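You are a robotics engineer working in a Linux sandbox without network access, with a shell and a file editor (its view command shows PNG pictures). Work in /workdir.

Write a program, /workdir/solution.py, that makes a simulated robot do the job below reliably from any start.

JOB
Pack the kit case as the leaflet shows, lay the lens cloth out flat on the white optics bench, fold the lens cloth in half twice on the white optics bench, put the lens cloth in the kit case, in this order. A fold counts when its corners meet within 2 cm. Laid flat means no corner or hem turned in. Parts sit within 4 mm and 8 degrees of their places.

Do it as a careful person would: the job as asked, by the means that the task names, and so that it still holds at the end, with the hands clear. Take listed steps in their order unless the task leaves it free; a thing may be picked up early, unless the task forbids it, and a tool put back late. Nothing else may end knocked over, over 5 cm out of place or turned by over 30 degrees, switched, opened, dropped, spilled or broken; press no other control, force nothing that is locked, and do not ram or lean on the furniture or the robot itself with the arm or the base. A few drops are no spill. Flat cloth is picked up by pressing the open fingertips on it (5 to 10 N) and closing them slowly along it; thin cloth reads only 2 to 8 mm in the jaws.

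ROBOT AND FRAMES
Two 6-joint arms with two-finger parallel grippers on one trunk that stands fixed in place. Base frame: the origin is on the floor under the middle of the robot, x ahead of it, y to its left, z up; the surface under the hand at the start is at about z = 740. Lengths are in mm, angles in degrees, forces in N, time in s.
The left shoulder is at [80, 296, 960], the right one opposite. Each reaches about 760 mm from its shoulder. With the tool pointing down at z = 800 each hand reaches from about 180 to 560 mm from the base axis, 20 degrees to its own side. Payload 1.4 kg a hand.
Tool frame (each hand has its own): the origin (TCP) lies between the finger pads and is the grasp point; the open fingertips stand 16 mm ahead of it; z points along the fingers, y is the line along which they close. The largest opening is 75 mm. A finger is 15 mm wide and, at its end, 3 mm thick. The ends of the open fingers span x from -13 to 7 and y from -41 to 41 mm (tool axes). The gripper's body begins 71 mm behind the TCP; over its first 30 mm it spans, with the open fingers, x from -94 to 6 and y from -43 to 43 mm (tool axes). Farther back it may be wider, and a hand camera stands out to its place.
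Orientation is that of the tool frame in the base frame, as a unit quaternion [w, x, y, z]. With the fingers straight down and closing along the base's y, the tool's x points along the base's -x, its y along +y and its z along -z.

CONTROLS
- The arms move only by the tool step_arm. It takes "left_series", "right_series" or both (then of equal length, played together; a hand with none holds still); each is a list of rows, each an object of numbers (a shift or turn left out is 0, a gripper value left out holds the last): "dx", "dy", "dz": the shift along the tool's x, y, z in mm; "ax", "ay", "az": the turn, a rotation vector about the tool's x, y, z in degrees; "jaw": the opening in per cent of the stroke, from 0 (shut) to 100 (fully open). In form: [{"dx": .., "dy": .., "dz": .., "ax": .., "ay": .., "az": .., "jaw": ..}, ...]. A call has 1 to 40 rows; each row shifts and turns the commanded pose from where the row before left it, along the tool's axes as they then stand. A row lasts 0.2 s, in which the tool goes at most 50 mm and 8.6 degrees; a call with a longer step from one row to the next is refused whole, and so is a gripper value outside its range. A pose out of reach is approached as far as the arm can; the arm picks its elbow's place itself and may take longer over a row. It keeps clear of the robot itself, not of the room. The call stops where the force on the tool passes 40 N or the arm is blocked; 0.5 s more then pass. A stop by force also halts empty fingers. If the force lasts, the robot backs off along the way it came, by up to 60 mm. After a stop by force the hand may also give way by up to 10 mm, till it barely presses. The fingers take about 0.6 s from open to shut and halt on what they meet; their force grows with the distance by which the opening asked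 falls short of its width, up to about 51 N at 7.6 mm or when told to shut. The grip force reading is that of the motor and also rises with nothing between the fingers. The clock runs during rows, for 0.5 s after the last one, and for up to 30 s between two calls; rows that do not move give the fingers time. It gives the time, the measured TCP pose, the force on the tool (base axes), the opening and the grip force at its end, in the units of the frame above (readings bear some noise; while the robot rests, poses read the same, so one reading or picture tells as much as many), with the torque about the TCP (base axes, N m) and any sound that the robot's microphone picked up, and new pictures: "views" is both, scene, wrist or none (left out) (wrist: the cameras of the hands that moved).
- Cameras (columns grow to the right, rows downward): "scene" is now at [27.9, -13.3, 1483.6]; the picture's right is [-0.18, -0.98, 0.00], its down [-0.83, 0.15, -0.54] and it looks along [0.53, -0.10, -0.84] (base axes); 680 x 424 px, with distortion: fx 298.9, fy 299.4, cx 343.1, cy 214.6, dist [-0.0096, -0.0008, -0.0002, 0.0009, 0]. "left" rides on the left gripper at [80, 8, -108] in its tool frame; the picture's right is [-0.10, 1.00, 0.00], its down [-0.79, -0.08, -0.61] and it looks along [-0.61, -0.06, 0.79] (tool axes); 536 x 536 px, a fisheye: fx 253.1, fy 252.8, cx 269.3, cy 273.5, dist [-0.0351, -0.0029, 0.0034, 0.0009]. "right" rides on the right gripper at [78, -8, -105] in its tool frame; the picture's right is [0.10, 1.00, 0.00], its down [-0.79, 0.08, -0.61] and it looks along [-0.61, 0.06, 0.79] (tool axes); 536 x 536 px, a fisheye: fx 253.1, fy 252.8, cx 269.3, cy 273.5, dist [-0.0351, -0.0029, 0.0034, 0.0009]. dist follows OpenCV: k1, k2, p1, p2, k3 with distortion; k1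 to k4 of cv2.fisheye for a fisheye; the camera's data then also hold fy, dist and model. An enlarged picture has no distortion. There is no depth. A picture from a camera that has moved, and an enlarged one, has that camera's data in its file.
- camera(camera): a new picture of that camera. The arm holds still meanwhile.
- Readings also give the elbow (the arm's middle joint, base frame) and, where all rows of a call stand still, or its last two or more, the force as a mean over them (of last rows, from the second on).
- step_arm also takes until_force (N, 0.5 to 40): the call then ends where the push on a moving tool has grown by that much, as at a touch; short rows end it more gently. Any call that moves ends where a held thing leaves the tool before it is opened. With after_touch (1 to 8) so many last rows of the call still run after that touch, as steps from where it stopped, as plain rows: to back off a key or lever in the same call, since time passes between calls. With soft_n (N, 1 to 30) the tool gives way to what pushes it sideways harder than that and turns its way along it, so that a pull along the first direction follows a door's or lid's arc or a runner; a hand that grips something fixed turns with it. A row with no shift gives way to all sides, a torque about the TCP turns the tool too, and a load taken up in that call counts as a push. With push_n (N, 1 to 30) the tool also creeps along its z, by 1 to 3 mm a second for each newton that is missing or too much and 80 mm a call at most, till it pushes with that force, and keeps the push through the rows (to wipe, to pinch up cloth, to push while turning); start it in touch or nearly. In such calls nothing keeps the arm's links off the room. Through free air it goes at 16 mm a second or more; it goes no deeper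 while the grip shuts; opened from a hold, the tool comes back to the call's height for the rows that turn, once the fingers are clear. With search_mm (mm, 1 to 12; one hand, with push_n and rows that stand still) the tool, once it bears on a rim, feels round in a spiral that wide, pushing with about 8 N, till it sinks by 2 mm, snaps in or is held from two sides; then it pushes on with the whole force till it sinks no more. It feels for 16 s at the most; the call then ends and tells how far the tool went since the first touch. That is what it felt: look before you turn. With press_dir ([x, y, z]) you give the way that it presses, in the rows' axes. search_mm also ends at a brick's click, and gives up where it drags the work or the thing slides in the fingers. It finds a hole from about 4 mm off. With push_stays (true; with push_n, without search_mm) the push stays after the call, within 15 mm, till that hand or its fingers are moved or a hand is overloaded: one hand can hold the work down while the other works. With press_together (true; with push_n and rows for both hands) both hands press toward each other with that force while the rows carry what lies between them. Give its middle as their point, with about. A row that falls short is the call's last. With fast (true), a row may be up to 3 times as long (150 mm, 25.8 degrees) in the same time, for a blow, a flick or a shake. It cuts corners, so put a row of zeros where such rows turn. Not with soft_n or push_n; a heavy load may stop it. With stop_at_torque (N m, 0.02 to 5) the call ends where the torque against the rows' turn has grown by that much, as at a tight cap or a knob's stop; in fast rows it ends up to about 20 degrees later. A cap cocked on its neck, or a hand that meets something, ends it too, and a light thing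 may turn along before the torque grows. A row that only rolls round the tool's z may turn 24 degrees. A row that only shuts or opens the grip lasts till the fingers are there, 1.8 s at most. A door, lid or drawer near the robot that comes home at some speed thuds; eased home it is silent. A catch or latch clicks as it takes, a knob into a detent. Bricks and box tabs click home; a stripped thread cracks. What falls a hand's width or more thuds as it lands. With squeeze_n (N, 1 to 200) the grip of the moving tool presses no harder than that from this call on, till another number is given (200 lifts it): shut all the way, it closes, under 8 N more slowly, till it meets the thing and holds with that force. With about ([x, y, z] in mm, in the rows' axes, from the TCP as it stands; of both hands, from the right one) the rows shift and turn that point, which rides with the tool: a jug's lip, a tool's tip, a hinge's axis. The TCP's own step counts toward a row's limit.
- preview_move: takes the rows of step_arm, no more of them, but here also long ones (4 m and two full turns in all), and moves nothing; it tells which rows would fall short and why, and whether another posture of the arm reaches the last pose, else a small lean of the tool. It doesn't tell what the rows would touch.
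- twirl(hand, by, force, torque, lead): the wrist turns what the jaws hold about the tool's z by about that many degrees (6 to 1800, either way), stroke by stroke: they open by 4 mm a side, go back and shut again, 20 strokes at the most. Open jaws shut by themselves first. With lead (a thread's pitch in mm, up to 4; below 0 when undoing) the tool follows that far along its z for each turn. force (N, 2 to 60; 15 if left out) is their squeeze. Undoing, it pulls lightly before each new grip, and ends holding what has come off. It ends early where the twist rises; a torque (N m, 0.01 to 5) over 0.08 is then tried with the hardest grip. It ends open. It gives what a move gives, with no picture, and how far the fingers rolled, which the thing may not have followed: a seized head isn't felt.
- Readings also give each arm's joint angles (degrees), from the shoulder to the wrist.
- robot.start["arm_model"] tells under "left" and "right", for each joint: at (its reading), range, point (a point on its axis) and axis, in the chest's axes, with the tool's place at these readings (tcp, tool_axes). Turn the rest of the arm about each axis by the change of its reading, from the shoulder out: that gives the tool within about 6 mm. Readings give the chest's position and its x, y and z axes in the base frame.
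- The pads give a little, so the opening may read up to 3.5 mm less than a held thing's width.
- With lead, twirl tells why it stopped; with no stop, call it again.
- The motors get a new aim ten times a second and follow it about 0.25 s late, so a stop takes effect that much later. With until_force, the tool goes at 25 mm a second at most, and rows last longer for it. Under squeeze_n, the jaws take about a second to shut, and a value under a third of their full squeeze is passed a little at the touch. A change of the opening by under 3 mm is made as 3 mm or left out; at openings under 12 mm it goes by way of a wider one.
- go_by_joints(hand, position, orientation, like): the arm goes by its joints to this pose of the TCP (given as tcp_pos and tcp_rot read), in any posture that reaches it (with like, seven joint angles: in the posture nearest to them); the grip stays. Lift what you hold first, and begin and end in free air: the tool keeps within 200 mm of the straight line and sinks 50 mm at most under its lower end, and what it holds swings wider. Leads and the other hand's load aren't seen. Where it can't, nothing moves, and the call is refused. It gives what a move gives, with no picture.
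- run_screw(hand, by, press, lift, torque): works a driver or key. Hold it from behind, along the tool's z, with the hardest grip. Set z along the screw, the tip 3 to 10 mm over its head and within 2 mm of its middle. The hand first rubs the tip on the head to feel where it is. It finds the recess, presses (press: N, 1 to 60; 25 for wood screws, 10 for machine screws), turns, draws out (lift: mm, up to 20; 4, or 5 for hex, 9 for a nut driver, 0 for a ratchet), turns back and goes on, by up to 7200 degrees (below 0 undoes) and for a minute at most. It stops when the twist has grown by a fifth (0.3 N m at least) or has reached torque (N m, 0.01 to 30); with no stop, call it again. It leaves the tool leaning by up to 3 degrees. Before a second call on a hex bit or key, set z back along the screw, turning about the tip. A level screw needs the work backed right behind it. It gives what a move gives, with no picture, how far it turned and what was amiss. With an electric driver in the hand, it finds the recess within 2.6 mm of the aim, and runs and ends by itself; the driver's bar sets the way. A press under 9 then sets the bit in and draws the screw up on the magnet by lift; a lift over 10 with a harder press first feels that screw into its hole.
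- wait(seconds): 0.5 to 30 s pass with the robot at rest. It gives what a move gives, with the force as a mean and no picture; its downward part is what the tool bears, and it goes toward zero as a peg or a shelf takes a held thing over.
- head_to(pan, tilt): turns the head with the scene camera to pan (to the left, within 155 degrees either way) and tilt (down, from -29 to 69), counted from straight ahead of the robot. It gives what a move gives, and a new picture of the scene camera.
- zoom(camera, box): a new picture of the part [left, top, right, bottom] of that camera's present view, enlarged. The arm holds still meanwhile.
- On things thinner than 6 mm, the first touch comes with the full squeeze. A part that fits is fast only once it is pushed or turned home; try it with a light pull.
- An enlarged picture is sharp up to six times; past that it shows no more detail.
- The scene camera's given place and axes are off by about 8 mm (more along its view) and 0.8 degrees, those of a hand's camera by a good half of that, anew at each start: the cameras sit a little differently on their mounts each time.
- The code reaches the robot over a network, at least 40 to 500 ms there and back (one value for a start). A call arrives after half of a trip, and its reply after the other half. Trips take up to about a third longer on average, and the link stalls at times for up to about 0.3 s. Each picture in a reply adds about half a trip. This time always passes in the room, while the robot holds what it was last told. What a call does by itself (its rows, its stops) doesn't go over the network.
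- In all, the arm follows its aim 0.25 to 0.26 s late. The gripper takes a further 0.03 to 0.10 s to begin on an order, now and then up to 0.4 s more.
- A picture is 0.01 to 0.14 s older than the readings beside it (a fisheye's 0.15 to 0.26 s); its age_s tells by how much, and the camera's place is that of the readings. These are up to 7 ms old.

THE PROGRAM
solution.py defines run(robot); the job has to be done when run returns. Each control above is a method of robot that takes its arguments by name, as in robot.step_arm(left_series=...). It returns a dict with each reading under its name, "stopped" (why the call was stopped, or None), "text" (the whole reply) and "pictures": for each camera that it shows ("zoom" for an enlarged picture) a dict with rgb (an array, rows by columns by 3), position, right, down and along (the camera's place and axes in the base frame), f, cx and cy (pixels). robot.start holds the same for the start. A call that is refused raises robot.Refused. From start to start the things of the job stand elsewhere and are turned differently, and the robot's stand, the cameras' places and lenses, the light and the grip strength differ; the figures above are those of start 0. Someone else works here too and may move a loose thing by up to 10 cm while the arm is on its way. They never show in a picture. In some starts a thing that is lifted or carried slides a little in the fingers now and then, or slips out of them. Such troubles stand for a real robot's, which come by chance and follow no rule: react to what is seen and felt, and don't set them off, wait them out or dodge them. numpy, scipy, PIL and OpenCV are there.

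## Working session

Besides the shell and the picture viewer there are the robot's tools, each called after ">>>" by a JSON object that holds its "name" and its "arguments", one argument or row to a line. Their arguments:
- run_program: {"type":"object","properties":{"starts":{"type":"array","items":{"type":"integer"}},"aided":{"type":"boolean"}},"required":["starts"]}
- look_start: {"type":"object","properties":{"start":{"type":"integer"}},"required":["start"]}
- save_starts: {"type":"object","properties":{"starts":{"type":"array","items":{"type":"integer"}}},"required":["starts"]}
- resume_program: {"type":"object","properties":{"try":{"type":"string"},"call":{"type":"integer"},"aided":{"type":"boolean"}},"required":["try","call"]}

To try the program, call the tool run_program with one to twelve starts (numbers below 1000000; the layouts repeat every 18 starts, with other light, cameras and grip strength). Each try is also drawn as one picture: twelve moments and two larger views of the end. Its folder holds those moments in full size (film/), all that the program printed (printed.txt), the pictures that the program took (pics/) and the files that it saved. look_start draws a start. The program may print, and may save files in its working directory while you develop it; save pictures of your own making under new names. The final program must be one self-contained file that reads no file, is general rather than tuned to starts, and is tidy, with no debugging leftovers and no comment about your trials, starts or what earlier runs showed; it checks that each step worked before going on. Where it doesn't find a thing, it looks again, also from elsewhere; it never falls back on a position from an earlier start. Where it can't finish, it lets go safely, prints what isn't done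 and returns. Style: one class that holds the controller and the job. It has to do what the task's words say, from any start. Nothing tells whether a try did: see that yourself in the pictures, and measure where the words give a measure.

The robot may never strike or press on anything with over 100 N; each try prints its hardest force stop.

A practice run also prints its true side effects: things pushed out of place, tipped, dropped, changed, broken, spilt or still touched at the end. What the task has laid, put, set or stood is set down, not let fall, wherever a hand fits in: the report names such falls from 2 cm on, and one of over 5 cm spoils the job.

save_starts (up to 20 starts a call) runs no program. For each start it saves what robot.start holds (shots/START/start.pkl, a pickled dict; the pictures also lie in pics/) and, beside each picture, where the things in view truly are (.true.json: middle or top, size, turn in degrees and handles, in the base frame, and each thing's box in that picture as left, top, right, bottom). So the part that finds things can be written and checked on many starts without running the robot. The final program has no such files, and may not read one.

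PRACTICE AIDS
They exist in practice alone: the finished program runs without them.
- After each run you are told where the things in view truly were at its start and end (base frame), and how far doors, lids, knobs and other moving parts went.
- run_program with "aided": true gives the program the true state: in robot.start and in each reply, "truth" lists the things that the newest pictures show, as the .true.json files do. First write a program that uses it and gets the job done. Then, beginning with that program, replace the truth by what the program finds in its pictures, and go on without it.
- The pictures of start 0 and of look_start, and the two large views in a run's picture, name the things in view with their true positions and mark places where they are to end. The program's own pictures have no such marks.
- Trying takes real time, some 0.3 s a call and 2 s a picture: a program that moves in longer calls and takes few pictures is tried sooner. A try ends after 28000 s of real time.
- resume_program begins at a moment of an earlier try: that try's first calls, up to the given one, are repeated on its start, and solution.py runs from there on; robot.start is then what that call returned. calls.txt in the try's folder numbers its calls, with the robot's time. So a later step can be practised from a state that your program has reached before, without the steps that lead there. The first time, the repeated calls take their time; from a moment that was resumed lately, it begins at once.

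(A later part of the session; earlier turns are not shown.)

```bash
cd /workdir; ls; wc -l src/*.py
```

```text
__pycache__
dev
exp
pics
runs
shots
solution.py
src
start0
  272 src/00_head.py
  372 src/10_core.py
  133 src/20_motion.py
  117 src/30_find.py
  252 src/40_pack.py
   32 src/50_see_cloth.py
   47 src/60_cloth.py
 1225 total
```

```bash
cd /workdir; cat src/00_head.py src/10_core.py
```

```text
"""Packs the vision kit, then spreads the lens cloth, folds it twice and stows it in the case.

The arms' readings are off by degrees, so one Kalman filter holds the errors of arms and cameras
together with the poses of all things. It is fed with outlines seen in the pictures.
Lengths are in mm and angles in degrees, joint angles in radians. Poses are 4 x 4 matrices.
"""
import itertools
from collections import namedtuple

import cv2
import numpy as np
from scipy import ndimage

BENCH = 740.0
SIDE = {"left": 1, "right": -1}
UP = np.array([0.0, 0.0, 1.0])


def unit(v):
    v = np.asarray(v, float)
    return v / (np.linalg.norm(v, axis=-1, keepdims=True) + 1e-12)


def length(v):
    return np.linalg.norm(v, axis=-1)


def heading(v):
    return np.degrees(np.arctan2(v[1], v[0]))


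def toward(angle):
    return np.array([np.cos(np.radians(angle)), np.sin(np.radians(angle)), 0.0])


def wrap(angle, period=360.0):
    return (angle + period / 2) % period - period / 2


def at_height(point, z):
    return np.array([point[0], point[1], z], float)


def turn(vector):
    return cv2.Rodrigues(np.radians(np.asarray(vector, float)))[0]


def turn_vector(matrix):
    return np.degrees(cv2.Rodrigues(np.ascontiguousarray(matrix))[0].ravel())


def frame(position=(0, 0, 0), axes=None):
    pose = np.eye(4)
    pose[:3, 3] = position
    if axes is not None:
        pose[:3, :3] = axes
    return pose


def nudge(six):
    return frame(six[:3], turn(six[3:]))


def inverse(pose):
    return frame(-pose[:3, 3] @ pose[:3, :3], pose[:3, :3].T)


def apply(pose, points):
    return np.asarray(points, float) @ pose[:3, :3].T + pose[:3, 3]


def shifted(pose, shift):
    return frame(pose[:3, 3] + shift, pose[:3, :3])


def gap(start, end):
    """The shift and the turn, in base axes, that lead from one pose to another."""
    return end[:3, 3] - start[:3, 3], turn_vector(end[:3, :3] @ start[:3, :3].T)


def blend(start, end, share):
    shift, twist = gap(start, end)
    return frame(start[:3, 3] + share * shift, turn(share * twist) @ start[:3, :3])


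def tool_axes(yaw, tilt=0.0, roll=0.0):
    """Fingers down; tilt swings their tips toward the heading yaw, roll to the left of it."""
    return turn(UP * yaw) @ turn([roll, 0, 0]) @ turn([0, 180 - tilt, 0])


def ring(radius, z):
    angles = np.linspace(0, 2 * np.pi, 32, endpoint=False)
    return np.c_[radius * np.cos(angles), radius * np.sin(angles), np.full(32, z)]


def box(xs, ys, zs):
    return np.array(list(itertools.product(xs, ys, zs)), float)


def filled(piece):
    """Points all over a convex piece."""
    pairs = np.array(list(itertools.combinations(piece, 2)))
    return np.concatenate([piece] + [share * pairs[:, 0] + (1 - share) * pairs[:, 1] for share in (0.25, 0.5, 0.75)])


def outside_box(points, low, high):
    """How far points lie outside of a box; below 0 they are inside."""
    beyond = np.maximum(np.asarray(low) - points, points - np.asarray(high))
    return length(beyond.clip(0)) + beyond.max(-1).clip(max=0)


# Things are unions of convex pieces. Their origin is the middle of the underside.
SHAPES = {
    "case": [box((-148, 148), (-110, 110), (0, 34))],
    "camera": [box((-14.4, 14.4), (-14.4, 14.4), (0, 37.9)), np.r_[ring(13.7, 38), ring(13.7, 50)]],
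    "lens": [np.r_[ring(16.6, 0), ring(17.05, 30), ring(17.05, 44), ring(14.2, 50)]],
    "dust cap": [np.r_[ring(17.1, 0), ring(17.1, 15), ring(16.1, 16)]],
    "lens cap": [np.r_[ring(18, 0), ring(18, 15), ring(17, 16)]],
}
# The straight stretches of the case's rim: middle of the outer edge, heading outward, half length.
CASE_RIM = [((148, 0), 0, 106), ((110, 110), 90, 34), ((110, -110), -90, 34), ((-38, 109.7), 90, 98),
            ((-38, -109.7), -90, 98), ((-147.7, 0), 180, 98), ((71.7, 0), 0, 98)]
PARTS = ("camera", "lens", "dust cap", "lens cap")
CAPS = {"dust cap": "camera", "lens cap": "lens"}
HEIGHT = {name: max(piece[:, 2].max() for piece in pieces) for name, pieces in SHAPES.items()}
# Where each part belongs: on which thing, and where in that thing's frame.
SEATS = {"camera": ("case", (108, 53.5, 4)), "lens": ("case", (108, -53.5, 4)),
         "dust cap": ("camera", (0, 0, 46)), "lens cap": ("lens", (0, 0, 44))}
DEPTH = {"camera": 24, "lens": 24, "dust cap": 4, "lens cap": 6}
TRAY = (-38, 0, 4)
FOAM = 28.0
CLOSING = np.r_[np.linspace(1, 0, 13), np.zeros(5)]
WIDTH = {"camera": 29, "lens": 34, "dust cap": 34, "lens cap": 36}
HUES = {"lens cap": (0, 11), "cloth": (21, 9), "dust cap": (46, 12), "camera": (220, 18)}

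# Coarse brightness patterns in cells of 30 mm: the leaflet's print and the case amid the bench.
LEAFLET_PRINT = ("88888888888889 89869968977985 97799999999988 84477585489678 75686556567557 "
                 "78768778777668 88878435883369 86786443884469 64674447884468 65578768875578")
CASE_PRINT = "999999999 " + "911111119 " * 3 + "933333339 " * 7 + "777777777 999999999"
LEAFLET_SLOPE = np.array([0.454, 0, 0.891])

# The gripper in its tool frame; a finger's y counts from its pad outward.
FINGER_END = np.r_[box((-5.5, 5.5), (0.2, 2), (16,)), box((-8, 7), (0.2, 2.5), (14,)),
                   box((-31,), (1.1, 6.9), (-9,)), box((7,), (0.2, 6.9), (-9,))]
FINGER_ROOT = np.r_[box((-33, 8), (-1, 8), (-8,)), box((-94, 8), (-1, 35), (-70,))]
GRIPPER = [box((-96, 10), (-50, 50), (-105, -68)), box((-80, -10), (-34, 34), (-200, -100))]
TIP = np.array([0.0, 0.0, 16.0])
SHOULDER = np.array([60.0, 300.0, 960.0])
LINKS = (264.0, 252.3, 74.0)
WRIST_TO_TCP = np.array([44.5, 0.0, 166.2])
STIFFNESS = np.array([80e3, 80e3, 80e3, 10e3, 10e3, 10e3])  # N mm per radian
MID_POSTURE = np.array([0.0, 0.5, 1.2, 0.9, 0.0, 0.0])


def joints(hand, pose):
    """Joint angles for a tool pose: yaw, three pitches, wrist swing and roll."""
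    x, z = pose[:3, 0], pose[:3, 2]
    wrist = apply(pose, -WRIST_TO_TCP) - SHOULDER * [1, SIDE[hand], 1]
    yaw = np.arctan2(wrist[1], wrist[0])
    out = np.array([np.cos(yaw), np.sin(yaw), 0])
    across = np.array([-out[1], out[0], 0])
    last = np.arctan2(z @ out, z[2]) % (2 * np.pi)
    reach, rise = wrist @ out - 20 - LINKS[2] * np.sin(last), wrist[2] - LINKS[2] * np.cos(last)
    upper, fore = LINKS[:2]
    elbow = np.arccos(np.clip((reach ** 2 + rise ** 2 - upper ** 2 - fore ** 2) / (2 * upper * fore), -1, 1))
    lift = np.arctan2(reach, rise) - np.arctan2(fore * np.sin(elbow), upper + fore * np.cos(elbow))
    unrolled = np.cos(last) * out - np.sin(last) * UP
    roll = np.arctan2(-unrolled @ pose[:3, 1], unrolled @ x)
    return np.array([yaw, lift, elbow, last - lift - elbow, np.arcsin(np.clip(z @ across, -1, 1)), roll])


def chain(hand, q):
    """The tool pose for these joint angles, and a point and the axis of each joint."""
    out = np.array([np.cos(q[0]), np.sin(q[0]), 0])
    across = np.array([-out[1], out[0], 0])
    points = [SHOULDER * [1, SIDE[hand], 1]]
    points.append(points[0] + 20 * out)
    for pitch, link in zip(np.cumsum(q[1:4]), LINKS):
        along = np.sin(pitch) * out + np.cos(pitch) * UP
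        points.append(points[-1] + link * along)
    x = np.cos(pitch) * out - np.sin(pitch) * UP
    y, z = np.cos(q[4]) * across - np.sin(q[4]) * along, np.cos(q[4]) * along + np.sin(q[4]) * across
    axes = np.array([np.cos(q[5]) * x + np.sin(q[5]) * y, np.cos(q[5]) * y - np.sin(q[5]) * x, z]).T
    pose = frame(points[-1] + axes @ WRIST_TO_TCP, axes)
    return pose, np.array(points + points[-1:]), np.array([UP, across, across, across, -x, z])


def slack(hand, pose):
    """How many degrees the tightest joint is from its limit in this pose, or the wrist from the trunk."""
    q = np.degrees(joints(hand, pose))
    wrist = chain(hand, np.radians(q))[1][3]
    off_trunk = max(wrist[0] - 150, abs(wrist[1]) - 400) / 3
    return min(q[2] - 18, 152 - q[2], q[1] + 60, 86 - abs(q[3]), 80 - abs(q[4]), 115 - abs(q[5]), off_trunk)


def to_pixels(view, points):
    """Projects points that are given in the camera's own frame."""
    x, y, z = np.moveaxis(points, -1, 0)
    k = view.get("dist", (0, 0, 0, 0))
    radius = np.hypot(x, y) + 1e-9
    if view.get("model") == "fisheye":
        t = np.minimum(np.arctan2(radius, z), 1.6)
        scale = t * (1 + k[0] * t ** 2 + k[1] * t ** 4 + k[2] * t ** 6 + k[3] * t ** 8) / radius
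    else:
        t = np.minimum(radius / np.maximum(z, 1e-3), 2.0)
        scale = t * (1 + k[0] * t ** 2 + k[1] * t ** 4) / radius
    return np.stack([view["cx"] - 0.5 + view["f"] * x * scale,
                     view["cy"] - 0.5 + view.get("fy", view["f"]) * y * scale], -1)


def to_rays(view, pixels):
    """Unit rays through pixels, in the camera's own frame."""
    pixels = np.asarray(pixels, float)
    x = (pixels[..., 0] + 0.5 - view["cx"]) / view["f"]
    y = (pixels[..., 1] + 0.5 - view["cy"]) / view.get("fy", view["f"])
    fisheye = view.get("model") == "fisheye"
    k = view.get("dist", (0, 0, 0, 0))
    t = radius = np.hypot(x, y) + 1e-9
    for _ in range(6):
        t = radius / (1 + k[0] * t ** 2 + k[1] * t ** 4 + fisheye * (k[2] * t ** 6 + k[3] * t ** 8))
    angle = t if fisheye else np.arctan(t)
    return np.stack([x / radius * np.sin(angle), y / radius * np.sin(angle), np.cos(angle)], -1)


def in_picture(view, pixels, margin=4):
    size = np.array(view["rgb"].shape[1::-1])
    inside = ((pixels > margin) & (pixels < size - 1 - margin)).all(-1)
    if view.get("model") == "fisheye":
        inside &= length(pixels - [view["cx"], view["cy"]]) < size[0] / 2 - 6 - margin
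    return inside


def sample(image, pixels, order=1):
    return ndimage.map_coordinates(image, [pixels[..., 1], pixels[..., 0]], order=order, mode="nearest")


def blur(image, sigma):
    return cv2.GaussianBlur(np.asarray(image, np.float32), (0, 0), sigma)


def disc(radius):
    return cv2.getStructuringElement(cv2.MORPH_ELLIPSE, (2 * int(radius) + 1,) * 2)


def coloured(view, name):
    """Which pixels have the colour of this thing."""
    if "hsv" not in view:
        view["hsv"] = cv2.split(cv2.cvtColor(blur(view["rgb"] / 255.0, 0.6), cv2.COLOR_RGB2HSV))
    hue, saturation, value = view["hsv"]
    if name in HUES:
        return (np.abs(wrap(hue - HUES[name][0])) < HUES[name][1]) & (saturation > 0.42) & (value > 0.1)
    white = np.percentile(value[::4, ::4], 85)
    return value < 0.36 * white if name == "lens" else (value > 0.6 * white) & (saturation < 0.27)


def grid(xs, ys, z=BENCH):
    return np.stack(np.meshgrid(xs, ys, [z], indexing="ij"), -1)[:, :, 0].astype(float)


def silhouette(corners):
    """The corners of a convex piece that lie on its outline as seen from the origin, in order."""
    axis = unit(unit(corners).mean(0))
    right = unit(np.cross([0.01, 1, 0.02], axis))
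    flat = np.c_[corners @ right, corners @ np.cross(axis, right)] / np.maximum(corners @ axis, 1)[:, None]
    return cv2.convexHull((1000 * flat).astype(np.float32), returnPoints=False)[:, 0]


def beyond_outline(rim, rays):
    """The angle (radians) by which rays pass outside of an outline; below 0 they hit the piece."""
    return -(rays @ unit(np.cross(rim, np.roll(rim, -1, 0))).T).min(-1)


Corner = namedtuple("Corner", "tip out flaw")


class Setback(Exception):
    """A step did not work out and has to be begun again."""


class KitPacker:
    def __init__(self, robot):
        self.robot = robot
        self.reply = robot.start
        self.random = np.random.default_rng(0)
        self.mean, self.cov, self.slots = np.zeros(0), np.zeros((0, 0)), {}
        self.things, self.clicked = {}, set()
        self.leaflet = self.front_edge = None
        self.aim = {hand: self.read_pose(hand) for hand in SIDE}
        self.aim_known = {hand: True for hand in SIDE}
        self.posture = {hand: joints(hand, self.aim[hand]) for hand in SIDE}
        self.scene = self.view(robot.start, "scene")
        self.reset("scene mount", [6, 6, 10, 0.6, 0.6, 0.6])
        for hand in SIDE:
            self.reset(hand + " mount", [3, 3, 5, 0.4, 0.4, 0.4])
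            self.reset(hand + " zero", [1.5, 1.5, 2.5, 2.5, 2.5, 1.5])
            self.reset(hand + " gain", [0.6, 1, 1, 1, 0.6, 0.3])
            self.reset(hand + " base", [10, 6, 5, 0.4, 0.8, 0.2])
            self.reset(hand + " play", self.PLAY)

    # ------------------------------------------------------------------ calls and pictures

    def call(self, control, **arguments):
        reply = getattr(self.robot, control)(**arguments)
        if "left_tcp_pos" in reply:
            self.reply = reply
            for hand in SIDE:
                posture = joints(hand, self.read_pose(hand))
                self.forget_play(hand, length(posture - self.posture[hand]))
                self.posture[hand] = posture
        return reply

    def read_pose(self, hand):
        w, *xyz = self.reply[hand + "_tcp_rot"]
        angle = 2 * np.degrees(np.arctan2(length(xyz), w))
        return frame(self.reply[hand + "_tcp_pos"], turn(unit(xyz) * angle))

    def opening(self, hand):
        return self.reply[hand + "_opening"]

    @staticmethod
    def view(reply, camera, key=None):
        return dict(reply["pictures"][key or camera], camera=camera)

    def picture(self, camera):
        return self.view(self.call("camera", camera=camera), camera)

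    def face(self, point):
        way = np.asarray(point) - [0, 0, self.scene["position"][2]]
        tilt = np.clip(np.degrees(np.arctan2(-way[2], length(way[:2]) - 30)), 0, 66)
        self.scene = self.view(self.call("head_to", pan=float(heading(way)), tilt=float(tilt)), "scene")

    def close_up(self, points):
        """An enlarged picture of the scene camera that just holds these points."""
        if not in_picture(self.scene, self.project(self.scene, points), 12).all():
            self.face(np.mean(points, 0))
        pixels = self.project(self.scene, points)
        size = np.array(self.scene["rgb"].shape[1::-1])
        half = size / 2 * np.clip((np.ptp(pixels, axis=0) / size).max(), 1 / 7, 1)
        middle = np.clip((pixels.min(0) + pixels.max(0)) / 2, half, size - half)
        edges = [int(round(v)) for v in np.r_[middle - half, middle + half]]
        return self.view(self.call("zoom", camera="scene", box=edges), "scene", "zoom")

    # ------------------------------------------------------------------ the filter

    PLAY = np.array([1.0, 1.0, 1.0, 0.25, 0.25, 0.25])

    def reset(self, name, spread):
        """Starts the six error terms of this name anew."""
        if name not in self.slots:
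            self.slots[name] = np.arange(6) + len(self.mean)
            self.mean, self.cov = np.pad(self.mean, (0, 6)), np.pad(self.cov, (0, 6))
        slot = self.slots[name]
        self.mean[slot] = self.cov[slot] = self.cov[:, slot] = 0
        self.doubt(name, spread)

    def doubt(self, name, spread):
        slot = self.slots[name]
        self.cov[slot, slot] += np.square(spread)

    def belief(self):
        return self.mean.copy(), self.cov.copy(), dict(self.things), dict(self.slots)

    def restore(self, belief):
        self.mean, self.cov, self.things, self.slots = (item.copy() for item in belief)
< truncated lines 365-380 >
...= (mean[self.slots[hand + term]] for term in (" zero", " gain", " base", " play"))
        pose = chain(hand, posture + np.radians(zero + gain * (posture - MID_POSTURE)))[0]
        foot = SHOULDER * [1, SIDE[hand], 1]
        return shifted(nudge(base) @ shifted(pose, -foot), foot) @ nudge(play)

    def pose(self, name, mean=None):
        """The true pose of a hand or a thing."""
        mean = self.mean if mean is None else mean
        if name is None:
            return np.eye(4)
        if name in SIDE:
            return self.true_pose(name, self.posture[name], mean)
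        parent, pose = self.things[name]
        return self.pose(parent, mean) @ pose @ nudge(mean[self.slots[name]])

    def place(self, name):
        return self.pose(name)[:3, 3]

    def terms(self, name):
        """The filter's entries on which the pose of a hand or a thing depends."""
        if name in SIDE:
            return [i for term in (" zero", " gain", " base", " play") for i in self.slots[name + term]]
        return list(self.slots[name]) + self.terms(self.things[name][0]) if name in self.things else []

    def eye(self, view, mean=None):
        """The true pose of the camera that took a picture; a hand must not have moved since."""
        mean = self.mean if mean is None else mean
        camera = view["camera"]
        if "mount" not in view:
            axes = turn(turn_vector(np.array([view["right"], view["down"], view["along"]], float).T))
            view["mount"] = frame(view["position"], axes)
            if camera in SIDE:
                view["mount"] = inverse(self.read_pose(camera)) @ view["mount"]
        carrier = self.pose(camera if camera in SIDE else None, mean)
        return carrier @ view["mount"] @ nudge(mean[self.slots[camera + " mount"]])

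    def project(self, view, points):
        return to_pixels(view, apply(inverse(self.eye(view)), points))

    def on_level(self, view, pixels, z=BENCH):
        """Where the rays through these pixels meet a level plane."""
        eye = self.eye(view)
        rays = to_rays(view, pixels) @ eye[:3, :3].T
        return eye[:3, 3] + rays * ((z - eye[2, 3]) / np.minimum(rays[..., 2:], -1e-3))

    def absorb(self, terms, step, information):
        """Takes over a fit that moved these terms by step and gained this information on them."""
        prior = self.cov[np.ix_(terms, terms)]
        link = self.cov[:, terms]
        self.mean = self.mean + link @ np.linalg.solve(prior + 1e-9 * np.eye(len(terms)), step)
        self.cov = self.cov - link @ np.linalg.solve(np.eye(len(terms)) + information @ prior, information) @ link.T
        self.cov = (self.cov + self.cov.T) / 2

    # ------------------------------------------------------------------ outlines

    def pieces(self, name):
        """The convex pieces of a thing or of a hand's finger ends, in its own frame."""
        if name in SIDE:
            return [(FINGER_END + [0, self.opening(name) / 2, 0]) * [1, side, 1] for side in (1, -1)]
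        return SHAPES[name]

    def hand_bulk(self, hand, opening):
        """Generous convex pieces round a gripper and, last, its camera, in the tool frame."""
        roots = [(FINGER_ROOT + [0, opening / 2, 0]) * [1, side, 1] for side in (1, -1)]
        return roots + GRIPPER + [box((-10, 108), 8 * SIDE[hand] + np.array([-15, 15]), (-140, -98))]

    def robot_bulk(self, camera):
        """Convex pieces of the robot that may hide things from a camera, in the base frame."""
        bulk = []
        for hand in SIDE:
            pieces = self.hand_bulk(hand, self.opening(hand))
            bulk += [apply(self.pose(hand), piece) for piece in (pieces[:-1] if hand == camera else pieces)]
            if hand != camera:
                points, cube = chain(hand, self.posture[hand])[1], box(*[(-48, 48)] * 3)
                bulk += [np.r_[cube + a, cube + b, cube + a + 50 * UP] for a, b in zip(points[1:4], points[2:5])]
        return bulk

    def hidden(self, view, points):
        """Which points the robot or the leaflet hides in a picture."""
        from_base = inverse(self.eye(view))
        rays = unit(apply(from_base, points))
        sheet = apply(self.leaflet, [up * LEAFLET_SLOPE + [0, y, 0] for up in (30, 300) for y in (-210, 210)])
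        rims = [apply(from_base, piece) for piece in self.robot_bulk(view["camera"]) + [sheet]]
        return np.any([beyond_outline(rim[silhouette(rim)], rays) < 0 for rim in rims], 0)

    @staticmethod
    def case_marks(eye, focal):
        """Edges on the case's rim; the foot of the case is lost in its shadow."""
        marks = []
        for middle, angle, half in CASE_RIM:
            along, by_foam = toward(angle - 90), middle == CASE_RIM[-1][0]
            for point in at_height(middle, 34) + np.arange(-half, half, 6.0)[:, None] * along:
                wall = focal * 34 * (eye - point) @ toward(angle) / length(eye - point) ** 2
                if wall < 0:
                    marks.append((point, -along if by_foam else along, "dark"))
                elif wall > 5:
                    marks.append((point - 1.4 * toward(angle), along, "ridge"))
        return marks

    @staticmethod
    def lens_marks(eye, shaded):
        """The edge of the lens's glass and its bright ring, which also show against the dark case."""
        marks = []
        for angle in range(0, 360, 10):
            out, along = toward(angle), toward(angle - 90)
            if unit(eye - 50 * UP)[2] > 0.65 and not shaded:
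                marks.append((11.7 * out + 50 * UP, along, "blue"))
            if unit(eye - 17 * out - 30 * UP) @ out > 0.2:
                marks.append((17 * out + 29.5 * UP, along, "ridge"))
        return marks

    @staticmethod
    def outline_marks(rim):
        sides = np.roll(rim, -1, 0) - rim
        run = np.r_[0, np.cumsum(length(sides))]
        marks = np.arange(0.5, run[-1], 2.5)
        return [(rim[i] + unit(sides[i]) * (mark - run[i]), unit(sides[i]), "dark")
                for mark, i in zip(marks, np.searchsorted(run, marks) - 1)]

    def outline(self, view, names, mean):
        """Points on the free edges of these things: owner, place and tangent in its frame, kind of edge."""
        from_base = inverse(self.eye(view, mean))
        rims = []
        for name in list(self.things) + list(SIDE):
            relative = from_base @ self.pose(name, mean)
            for number, piece in enumerate(self.pieces(name)):
                rims.append((name, number, relative, piece[silhouette(apply(relative, piece))]))
        bulk = [apply(inverse(self.eye(view)), piece) for piece in self.robot_bulk(view["camera"])]
        screens = [(name, apply(relative, rim)) for name, _, relative, rim in rims]
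        screens += [(None, piece[silhouette(piece)]) for piece in bulk]
        columns = []
        for index, (name, number, relative, rim) in enumerate(rims):
            if name not in names:
                continue
            eye = inverse(relative)[:3, 3]
            marks = self.case_marks(eye, view["f"]) if name == "case" else self.outline_marks(rim)
            if name == "lens":
                marks += self.lens_marks(eye, self.things[name][0] in SIDE)
            points, along, kind = map(np.array, zip(*marks))
            seen, kind = apply(relative, points), kind.astype("U5")
            free = in_picture(view, to_pixels(view, seen))
            for other, (screen_name, screen) in enumerate(screens):
                apart = beyond_outline(screen, unit(seen)) > 3 / view["f"]
                if name in CAPS and screen_name in ("case", CAPS[name]):
                    kind[~apart] = "warm"
                elif name in PARTS and screen_name == "case":
                    kind[~apart & ((name, number) == ("camera", 0))] = "blue"
                    free &= apart | (kind != "dark") & (apply(self.pose(name, mean), points)[:, 2] > BENCH + FOAM)
                elif other != index:
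                    free &= apart
            columns.append((np.full(free.sum(), names.index(name)), points[free], along[free], kind[free]))
        return [np.concatenate(column) for column in zip(*columns)]

    @staticmethod
    def shades(view):
        """For each kind of edge an image that rises outward across it, or peaks on it if it is a ridge."""
        if "shades" not in view:
            light = blur((view["rgb"] / 255.0) ** 2.2, 0.7)
            light /= np.percentile(light[::4, ::4], 90, axis=(0, 1)).astype(np.float32) + 1e-3
            red, _, blue = cv2.split(light)
            view["shades"] = {"dark": light.min(2), "ridge": np.sqrt(light.min(2) + 0.01), "warm": blue - red,
                              "blue": 2 * blur(np.sqrt(red + 0.05) - np.sqrt(blue + 0.05), 0.7)}
        return view["shades"]

    def find_edges(self, view, pixels, normals, kind, reach):
        """How far along each normal the nearest strong edge of its kind lies, and whether there is one."""
        steps = np.arange(-reach.max() - 4, reach.max() + 4.1, 0.5)
        track = pixels[:, None] + normals[:, None] * steps[:, None]
        profile = np.zeros(track.shape[:2])
        for key, image in self.shades(view).items():
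            profile[kind == key] = sample(image, track[kind == key])
        inner, middle, outer = profile[:, :-12], profile[:, 6:-6], profile[:, 12:]
        strength = profile[:, 8:-4] - profile[:, 4:-8]
        strength = np.where(kind[:, None] == "ridge", 1.5 * (middle - np.maximum(inner, outer)), strength)
        steps = steps[6:-6]
        near = np.exp(-0.5 * (steps / (1.3 * reach[:, None])) ** 2) * (np.abs(steps) <= reach[:, None])
        best, rows = np.clip(np.argmax(strength * near, 1), 1, len(steps) - 2), np.arange(len(pixels))
        before, peak, after = (strength[rows, best + i] for i in (-1, 0, 1))
        fraction = np.clip(0.25 * (before - after) / np.minimum(before - 2 * peak + after, -1e-6), -0.5, 0.5)
        clear = (kind != "dark") | (outer[rows, best] > 1.5 * inner[rows, best])
        return steps[best] + fraction, clear & (peak > 0.04)

    def match(self, view, names, terms, start, reaches):
        """Pulls the outlines onto the picture's edges, searching less widely each round."""
        def relatives(mean):
            from_base = inverse(self.eye(view, mean))
            return np.array([(from_base @ self.pose(name, mean))[:3] for name in names])

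        def moved(step):
            mean = self.mean.copy()
            mean[terms] += step
            return mean

        prior = self.cov[np.ix_(terms, terms)]
        stiffness = np.linalg.inv(prior + 1e-9 * np.eye(len(terms)))
        step = start
        slopes = np.array([relatives(moved(step + 0.01 * e)) for e in np.eye(len(terms))])
        slopes = (slopes - relatives(moved(step))) / 0.01
        for number, widest in enumerate(reaches):
            if number % 2 == 0:
                owner, places, tangents, kind = self.outline(view, names, moved(step))
                if len(owner) < 6:
                    return None
                places = np.c_[places, np.ones(len(owner))]
                shifts = np.einsum("tnij,nj->nit", slopes[:, owner], places)
            relative = relatives(moved(step))[owner]
            seen = np.einsum("nij,nj->ni", relative, places)
            pixels = to_pixels(view, seen)
            lens = np.stack([to_pixels(view, seen + 0.01 * e) - pixels for e in np.eye(3)], -1) / 0.01
            normals = unit(np.einsum("nij,njk,nk->ni", lens, relative[:, :, :3], tangents))[:, ::-1] * [1, -1]
            flow = lens @ shifts
            jacobian = np.einsum("ni,nit->nt", normals, flow)
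            noise = np.hypot(0.5, 0.45 * view["f"] / length(seen))
            spread = np.sqrt(((jacobian @ prior) * jacobian).sum(1))
            reach = np.minimum(3 * spread, widest) + 2.5 * noise
            offset, found = self.find_edges(view, pixels, normals, kind, reach)
            for _ in range(4):
                weight = found / (1 + (offset / (0.4 * reach)) ** 2) ** 2 / (0.7 * reach) ** 2
                information = jacobian.T @ (jacobian * weight[:, None])
                change = np.linalg.solve(information + stiffness, jacobian.T @ (weight * offset) - stiffness @ step)
                step, offset = step + change, offset - jacobian @ change
        hit = found & (np.abs(offset) < 1.3 * noise)
        counts = {name: (int(hit[owner == i].sum()), int((owner == i).sum())) for i, name in enumerate(names)}
        return dict(step=step, information=information, counts=counts, pixels=pixels, normals=normals, flow=flow,
                    kind=kind, score=hit.sum() - 0.3 * (~hit).sum() - 0.3 * step @ stiffness @ step)

    def likely_starts(self, view, terms, fit, count):
        """Draws from the filter's doubt the steps that lay the outlines best on the blurred picture."""
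        values, vectors = np.linalg.eigh(self.cov[np.ix_(terms, terms)])
        steps = 1.2 * (self.random.normal(size=(3000, len(terms))) * np.sqrt(np.maximum(values, 0))) @ vectors.T
        pixels = fit["pixels"][::2] + np.einsum("nit,st->sni", fit["flow"][::2], steps)
        across = 5 * fit["normals"][::2]
        image = blur(self.shades(view)["dark"], 4)
        score = np.clip(sample(image, pixels + across, 0) - sample(image, pixels - across, 0), -0.1, 0.3).sum(1)
        return steps[np.argsort(-score)[:count]]

    def observe(self, view, names=None, starts=0):
        """Fits the outlines of things to a picture and updates the filter.

        Returns for each thing in view the share of its outline that was found. Things that do not
        fit are left out of the update. With starts, that many other first guesses are tried too.
        """
        own = [view["camera"]] if view["camera"] in SIDE else []
        names = list(self.things if names is None else names)
        names += [hand for hand in own if self.reply[hand + "_grip_force"] < 5]
        shares = {}
        while names:
            terms = set(self.slots[view["camera"] + " mount"])
            terms = sorted(terms.union(*(self.terms(name) for name in names + own)))
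            guesses = [np.zeros(len(terms))]
            if starts:
                first = self.match(view, names, terms, guesses[0], (0,))
                guesses += list(self.likely_starts(view, terms, first, starts)) if first else []
            fits = [self.match(view, names, terms, guess, (14, 10, 6, 3, 1, 0, 0)) for guess in guesses]
            fit = max(filter(None, fits), key=lambda f: f["score"], default=None)
            if fit is None:
                break
            shares.update({name: hits / count for name, (hits, count) in fit["counts"].items() if count >= 8})
            wrong = [name for name in names if shares.get(name, 1) < 0.45]
            if not wrong:
                self.absorb(terms, fit["step"], fit["information"])
                break
            names = [name for name in names if name not in wrong]
        return shares
```

```bash
cd /workdir; cat src/20_motion.py
```

```text
    # ------------------------------------------------------------------ motion

    def command_for(self, hand, target):
        """The pose to ask of an arm so that its tool truly gets to the target."""
        pose = target
        for _ in range(4):
            posture = joints(hand, pose)
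            pose = chain(hand, posture)[0] @ inverse(self.true_pose(hand, posture, self.mean)) @ target
        return pose

    def leeway(self, hand, target):
        return slack(hand, self.command_for(hand, target))

    def first_in_reach(self, hand, poses, margin):
        return next((pose for pose in poses if slack(hand, pose) > -19 and self.leeway(hand, pose) > margin), None)

    def leaning(self, hand, pose, margin=0):
        """The pose, leant about the fingertips away from the shoulder as far as the reach needs."""
        tip = apply(pose, TIP)
        across = toward(heading(tip - SHOULDER * [1, SIDE[hand], 1]) - 90)
        leant = (frame(tip, turn(lean * across) @ pose[:3, :3]) @ frame(-TIP) for lean in range(0, 91, 3))
        reached = self.first_in_reach(hand, leant, margin)
        return pose if reached is None else reached

    def clearance(self, points, ignore=()):
        """The least distance from these points to the leaflet and to the things on the bench."""
        sheet = self.leaflet @ frame(axes=turn([0, np.degrees(np.arcsin(LEAFLET_SLOPE[0])), 0]))
        gaps = [outside_box(apply(inverse(sheet), points), (-4, -216, -100), (200, 216, 304))]
        for name in set(self.things) - set(ignore):
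            local = apply(inverse(self.pose(name)), points)
            if name == "case":
                gaps.append(outside_box(local, *SHAPES[name][0][[0, -1]]))
            else:
                gaps.append(outside_box(np.c_[length(local[:, :2]), local[:, 2]], (-19, -9), (19, HEIGHT[name])))
        return np.min(gaps)

    def hand_points(self, hand, opening):
        """Points all over a hand, in its tool frame."""
        fingers = [(FINGER_END + [0, opening / 2, 0]) * [1, side, 1] for side in (1, -1)]
        return np.concatenate([filled(piece) for piece in fingers + self.hand_bulk(hand, opening)])

    def move(self, paths, pace=40, relative=False, **options):
        """Leads hands through lists of true poses.

        With relative, each arm keeps its present lag behind its command, so that small steps come true.
        """
        ways = {}
        for hand, path in paths.items():
            lag, twist = gap(self.read_pose(hand), self.aim[hand]) if relative else np.zeros((2, 3))
            commands = [self.command_for(hand, self.leaning(hand, pose)) for pose in path]
            ways[hand] = [frame(c[:3, 3] + lag, turn(twist) @ c[:3, :3]) for c in commands]
        return self.follow(ways, pace, **options)

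    def follow(self, commands, pace, jaw=None, rest=0, **options):
        """Goes through lists of commanded poses; pace is the longest row, jaw the opening in mm."""
        ways = {hand: [self.aim[hand], *way] for hand, way in commands.items()}
        legs = np.array([[length(np.array(gap(a, b))) for a, b in zip(way, way[1:])] for way in ways.values()])
        counts = np.ceil((legs / [pace, 8]).max((0, 2)) + 1e-6).astype(int)
        steps = {hand: [blend(a, b, (i + 1) / n) for a, b, n in zip(way, way[1:], counts) for i in range(n)]
                 + way[-1:] * rest for hand, way in ways.items()}
        for first in range(0, counts.sum() + rest, 40):
            batch = {hand: poses[first:first + 40] for hand, poses in steps.items()}
            reply = self.play(batch, [] if jaw is None else [jaw], **options)
            if reply["stopped"]:
                break
        return reply

    def play(self, steps, openings, **options):
        """Sends one call's rows and keeps track of the commanded poses."""
        series = {}
        for hand, poses in steps.items():
            poses.insert(0, self.aim[hand])
            changes = [inverse(a) @ b for a, b in zip(poses, poses[1:])]
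            rows = [np.r_[change[:3, 3], turn_vector(change[:3, :3])].round(4).tolist() for change in changes]
            series[hand + "_series"] = [dict(zip(("dx", "dy", "dz", "ax", "ay", "az"), row)) for row in rows]
            for row, opening in zip(series[hand + "_series"], openings):
                row["jaw"] = float(opening / 0.75)
        reply = self.call("step_arm", **series, **options)
        if any("out of reach" in key for key in reply):
            reply["stopped"] = reply["stopped"] or "out of reach"
        for hand, poses in steps.items():
            read = self.read_pose(hand)
            if "now the measured one" in (reply["stopped"] or ""):
                self.aim[hand], self.aim_known[hand] = read, False
            elif reply["stopped"] or "push_n" in options:
                nearest = min(poses, key=lambda pose: length(np.array(gap(pose, read))) @ [1, 2])
                self.aim[hand], self.aim_known[hand] = frame(read[:3, 3], nearest[:3, :3]), False
            else:
                self.aim[hand] = poses[-1]
        return reply

    def go(self, hand, *poses, **options):
        return self.move({hand: poses}, **options)

    def travel(self, paths, **options):
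        """A move that ends in free air, where the readings tell what the arms have been commanded."""
        reply = self.move(paths, **options)
        if reply["stopped"]:
            raise Setback("the move was stopped: " + reply["stopped"])
        for hand in paths:
            if not self.aim_known[hand]:
                self.aim[hand], self.aim_known[hand] = self.read_pose(hand), True
        return reply

    def loaded(self, hand, command, point, force):
        """The command under which the soft arm stays in a pose while it exerts a force at a point of its tool."""
        posture = joints(hand, command)
        _, pivots, axes = chain(hand, posture)
        return chain(hand, posture + np.cross(axes, apply(command, point) - pivots) @ force / STIFFNESS)[0]

    def press(self, poses, point, forces, **options):
        """Hands press straight down with one force after the other; point is where, in the tool frame."""
        steps = {hand: [self.loaded(hand, self.command_for(hand, pose), point, -force * UP) for force in forces]
                 for hand, pose in poses.items()}
        return self.follow(steps, 10, **options)

    def grip(self, hands, *openings, **options):
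        rows = [{"jaw": opening / 0.75} for opening in openings]
        return self.call("step_arm", **{hand + "_series": rows for hand in hands}, **options)

    def rise(self, hands, height, **options):
        """Lifts hands straight up, to this height of the TCP at the least."""
        return self.travel({hand: [shifted(self.pose(hand), UP * max(0, height - self.place(hand)[2]))]
                            for hand in hands}, **options)

    def park(self, hands, **options):
        """Takes hands out of the scene camera's sight."""
        spots = {hand: frame([250, 520 * SIDE[hand], 980], tool_axes(30 * SIDE[hand])) for hand in hands}
        paths = {hand: [shifted(self.pose(hand), UP * max(0, 870 - self.place(hand)[2])), spot]
                 for hand, spot in spots.items() if length(spot[:3, 3] - self.place(hand)) > 50}
        if paths:
            self.travel(paths, pace=48, **options)
```

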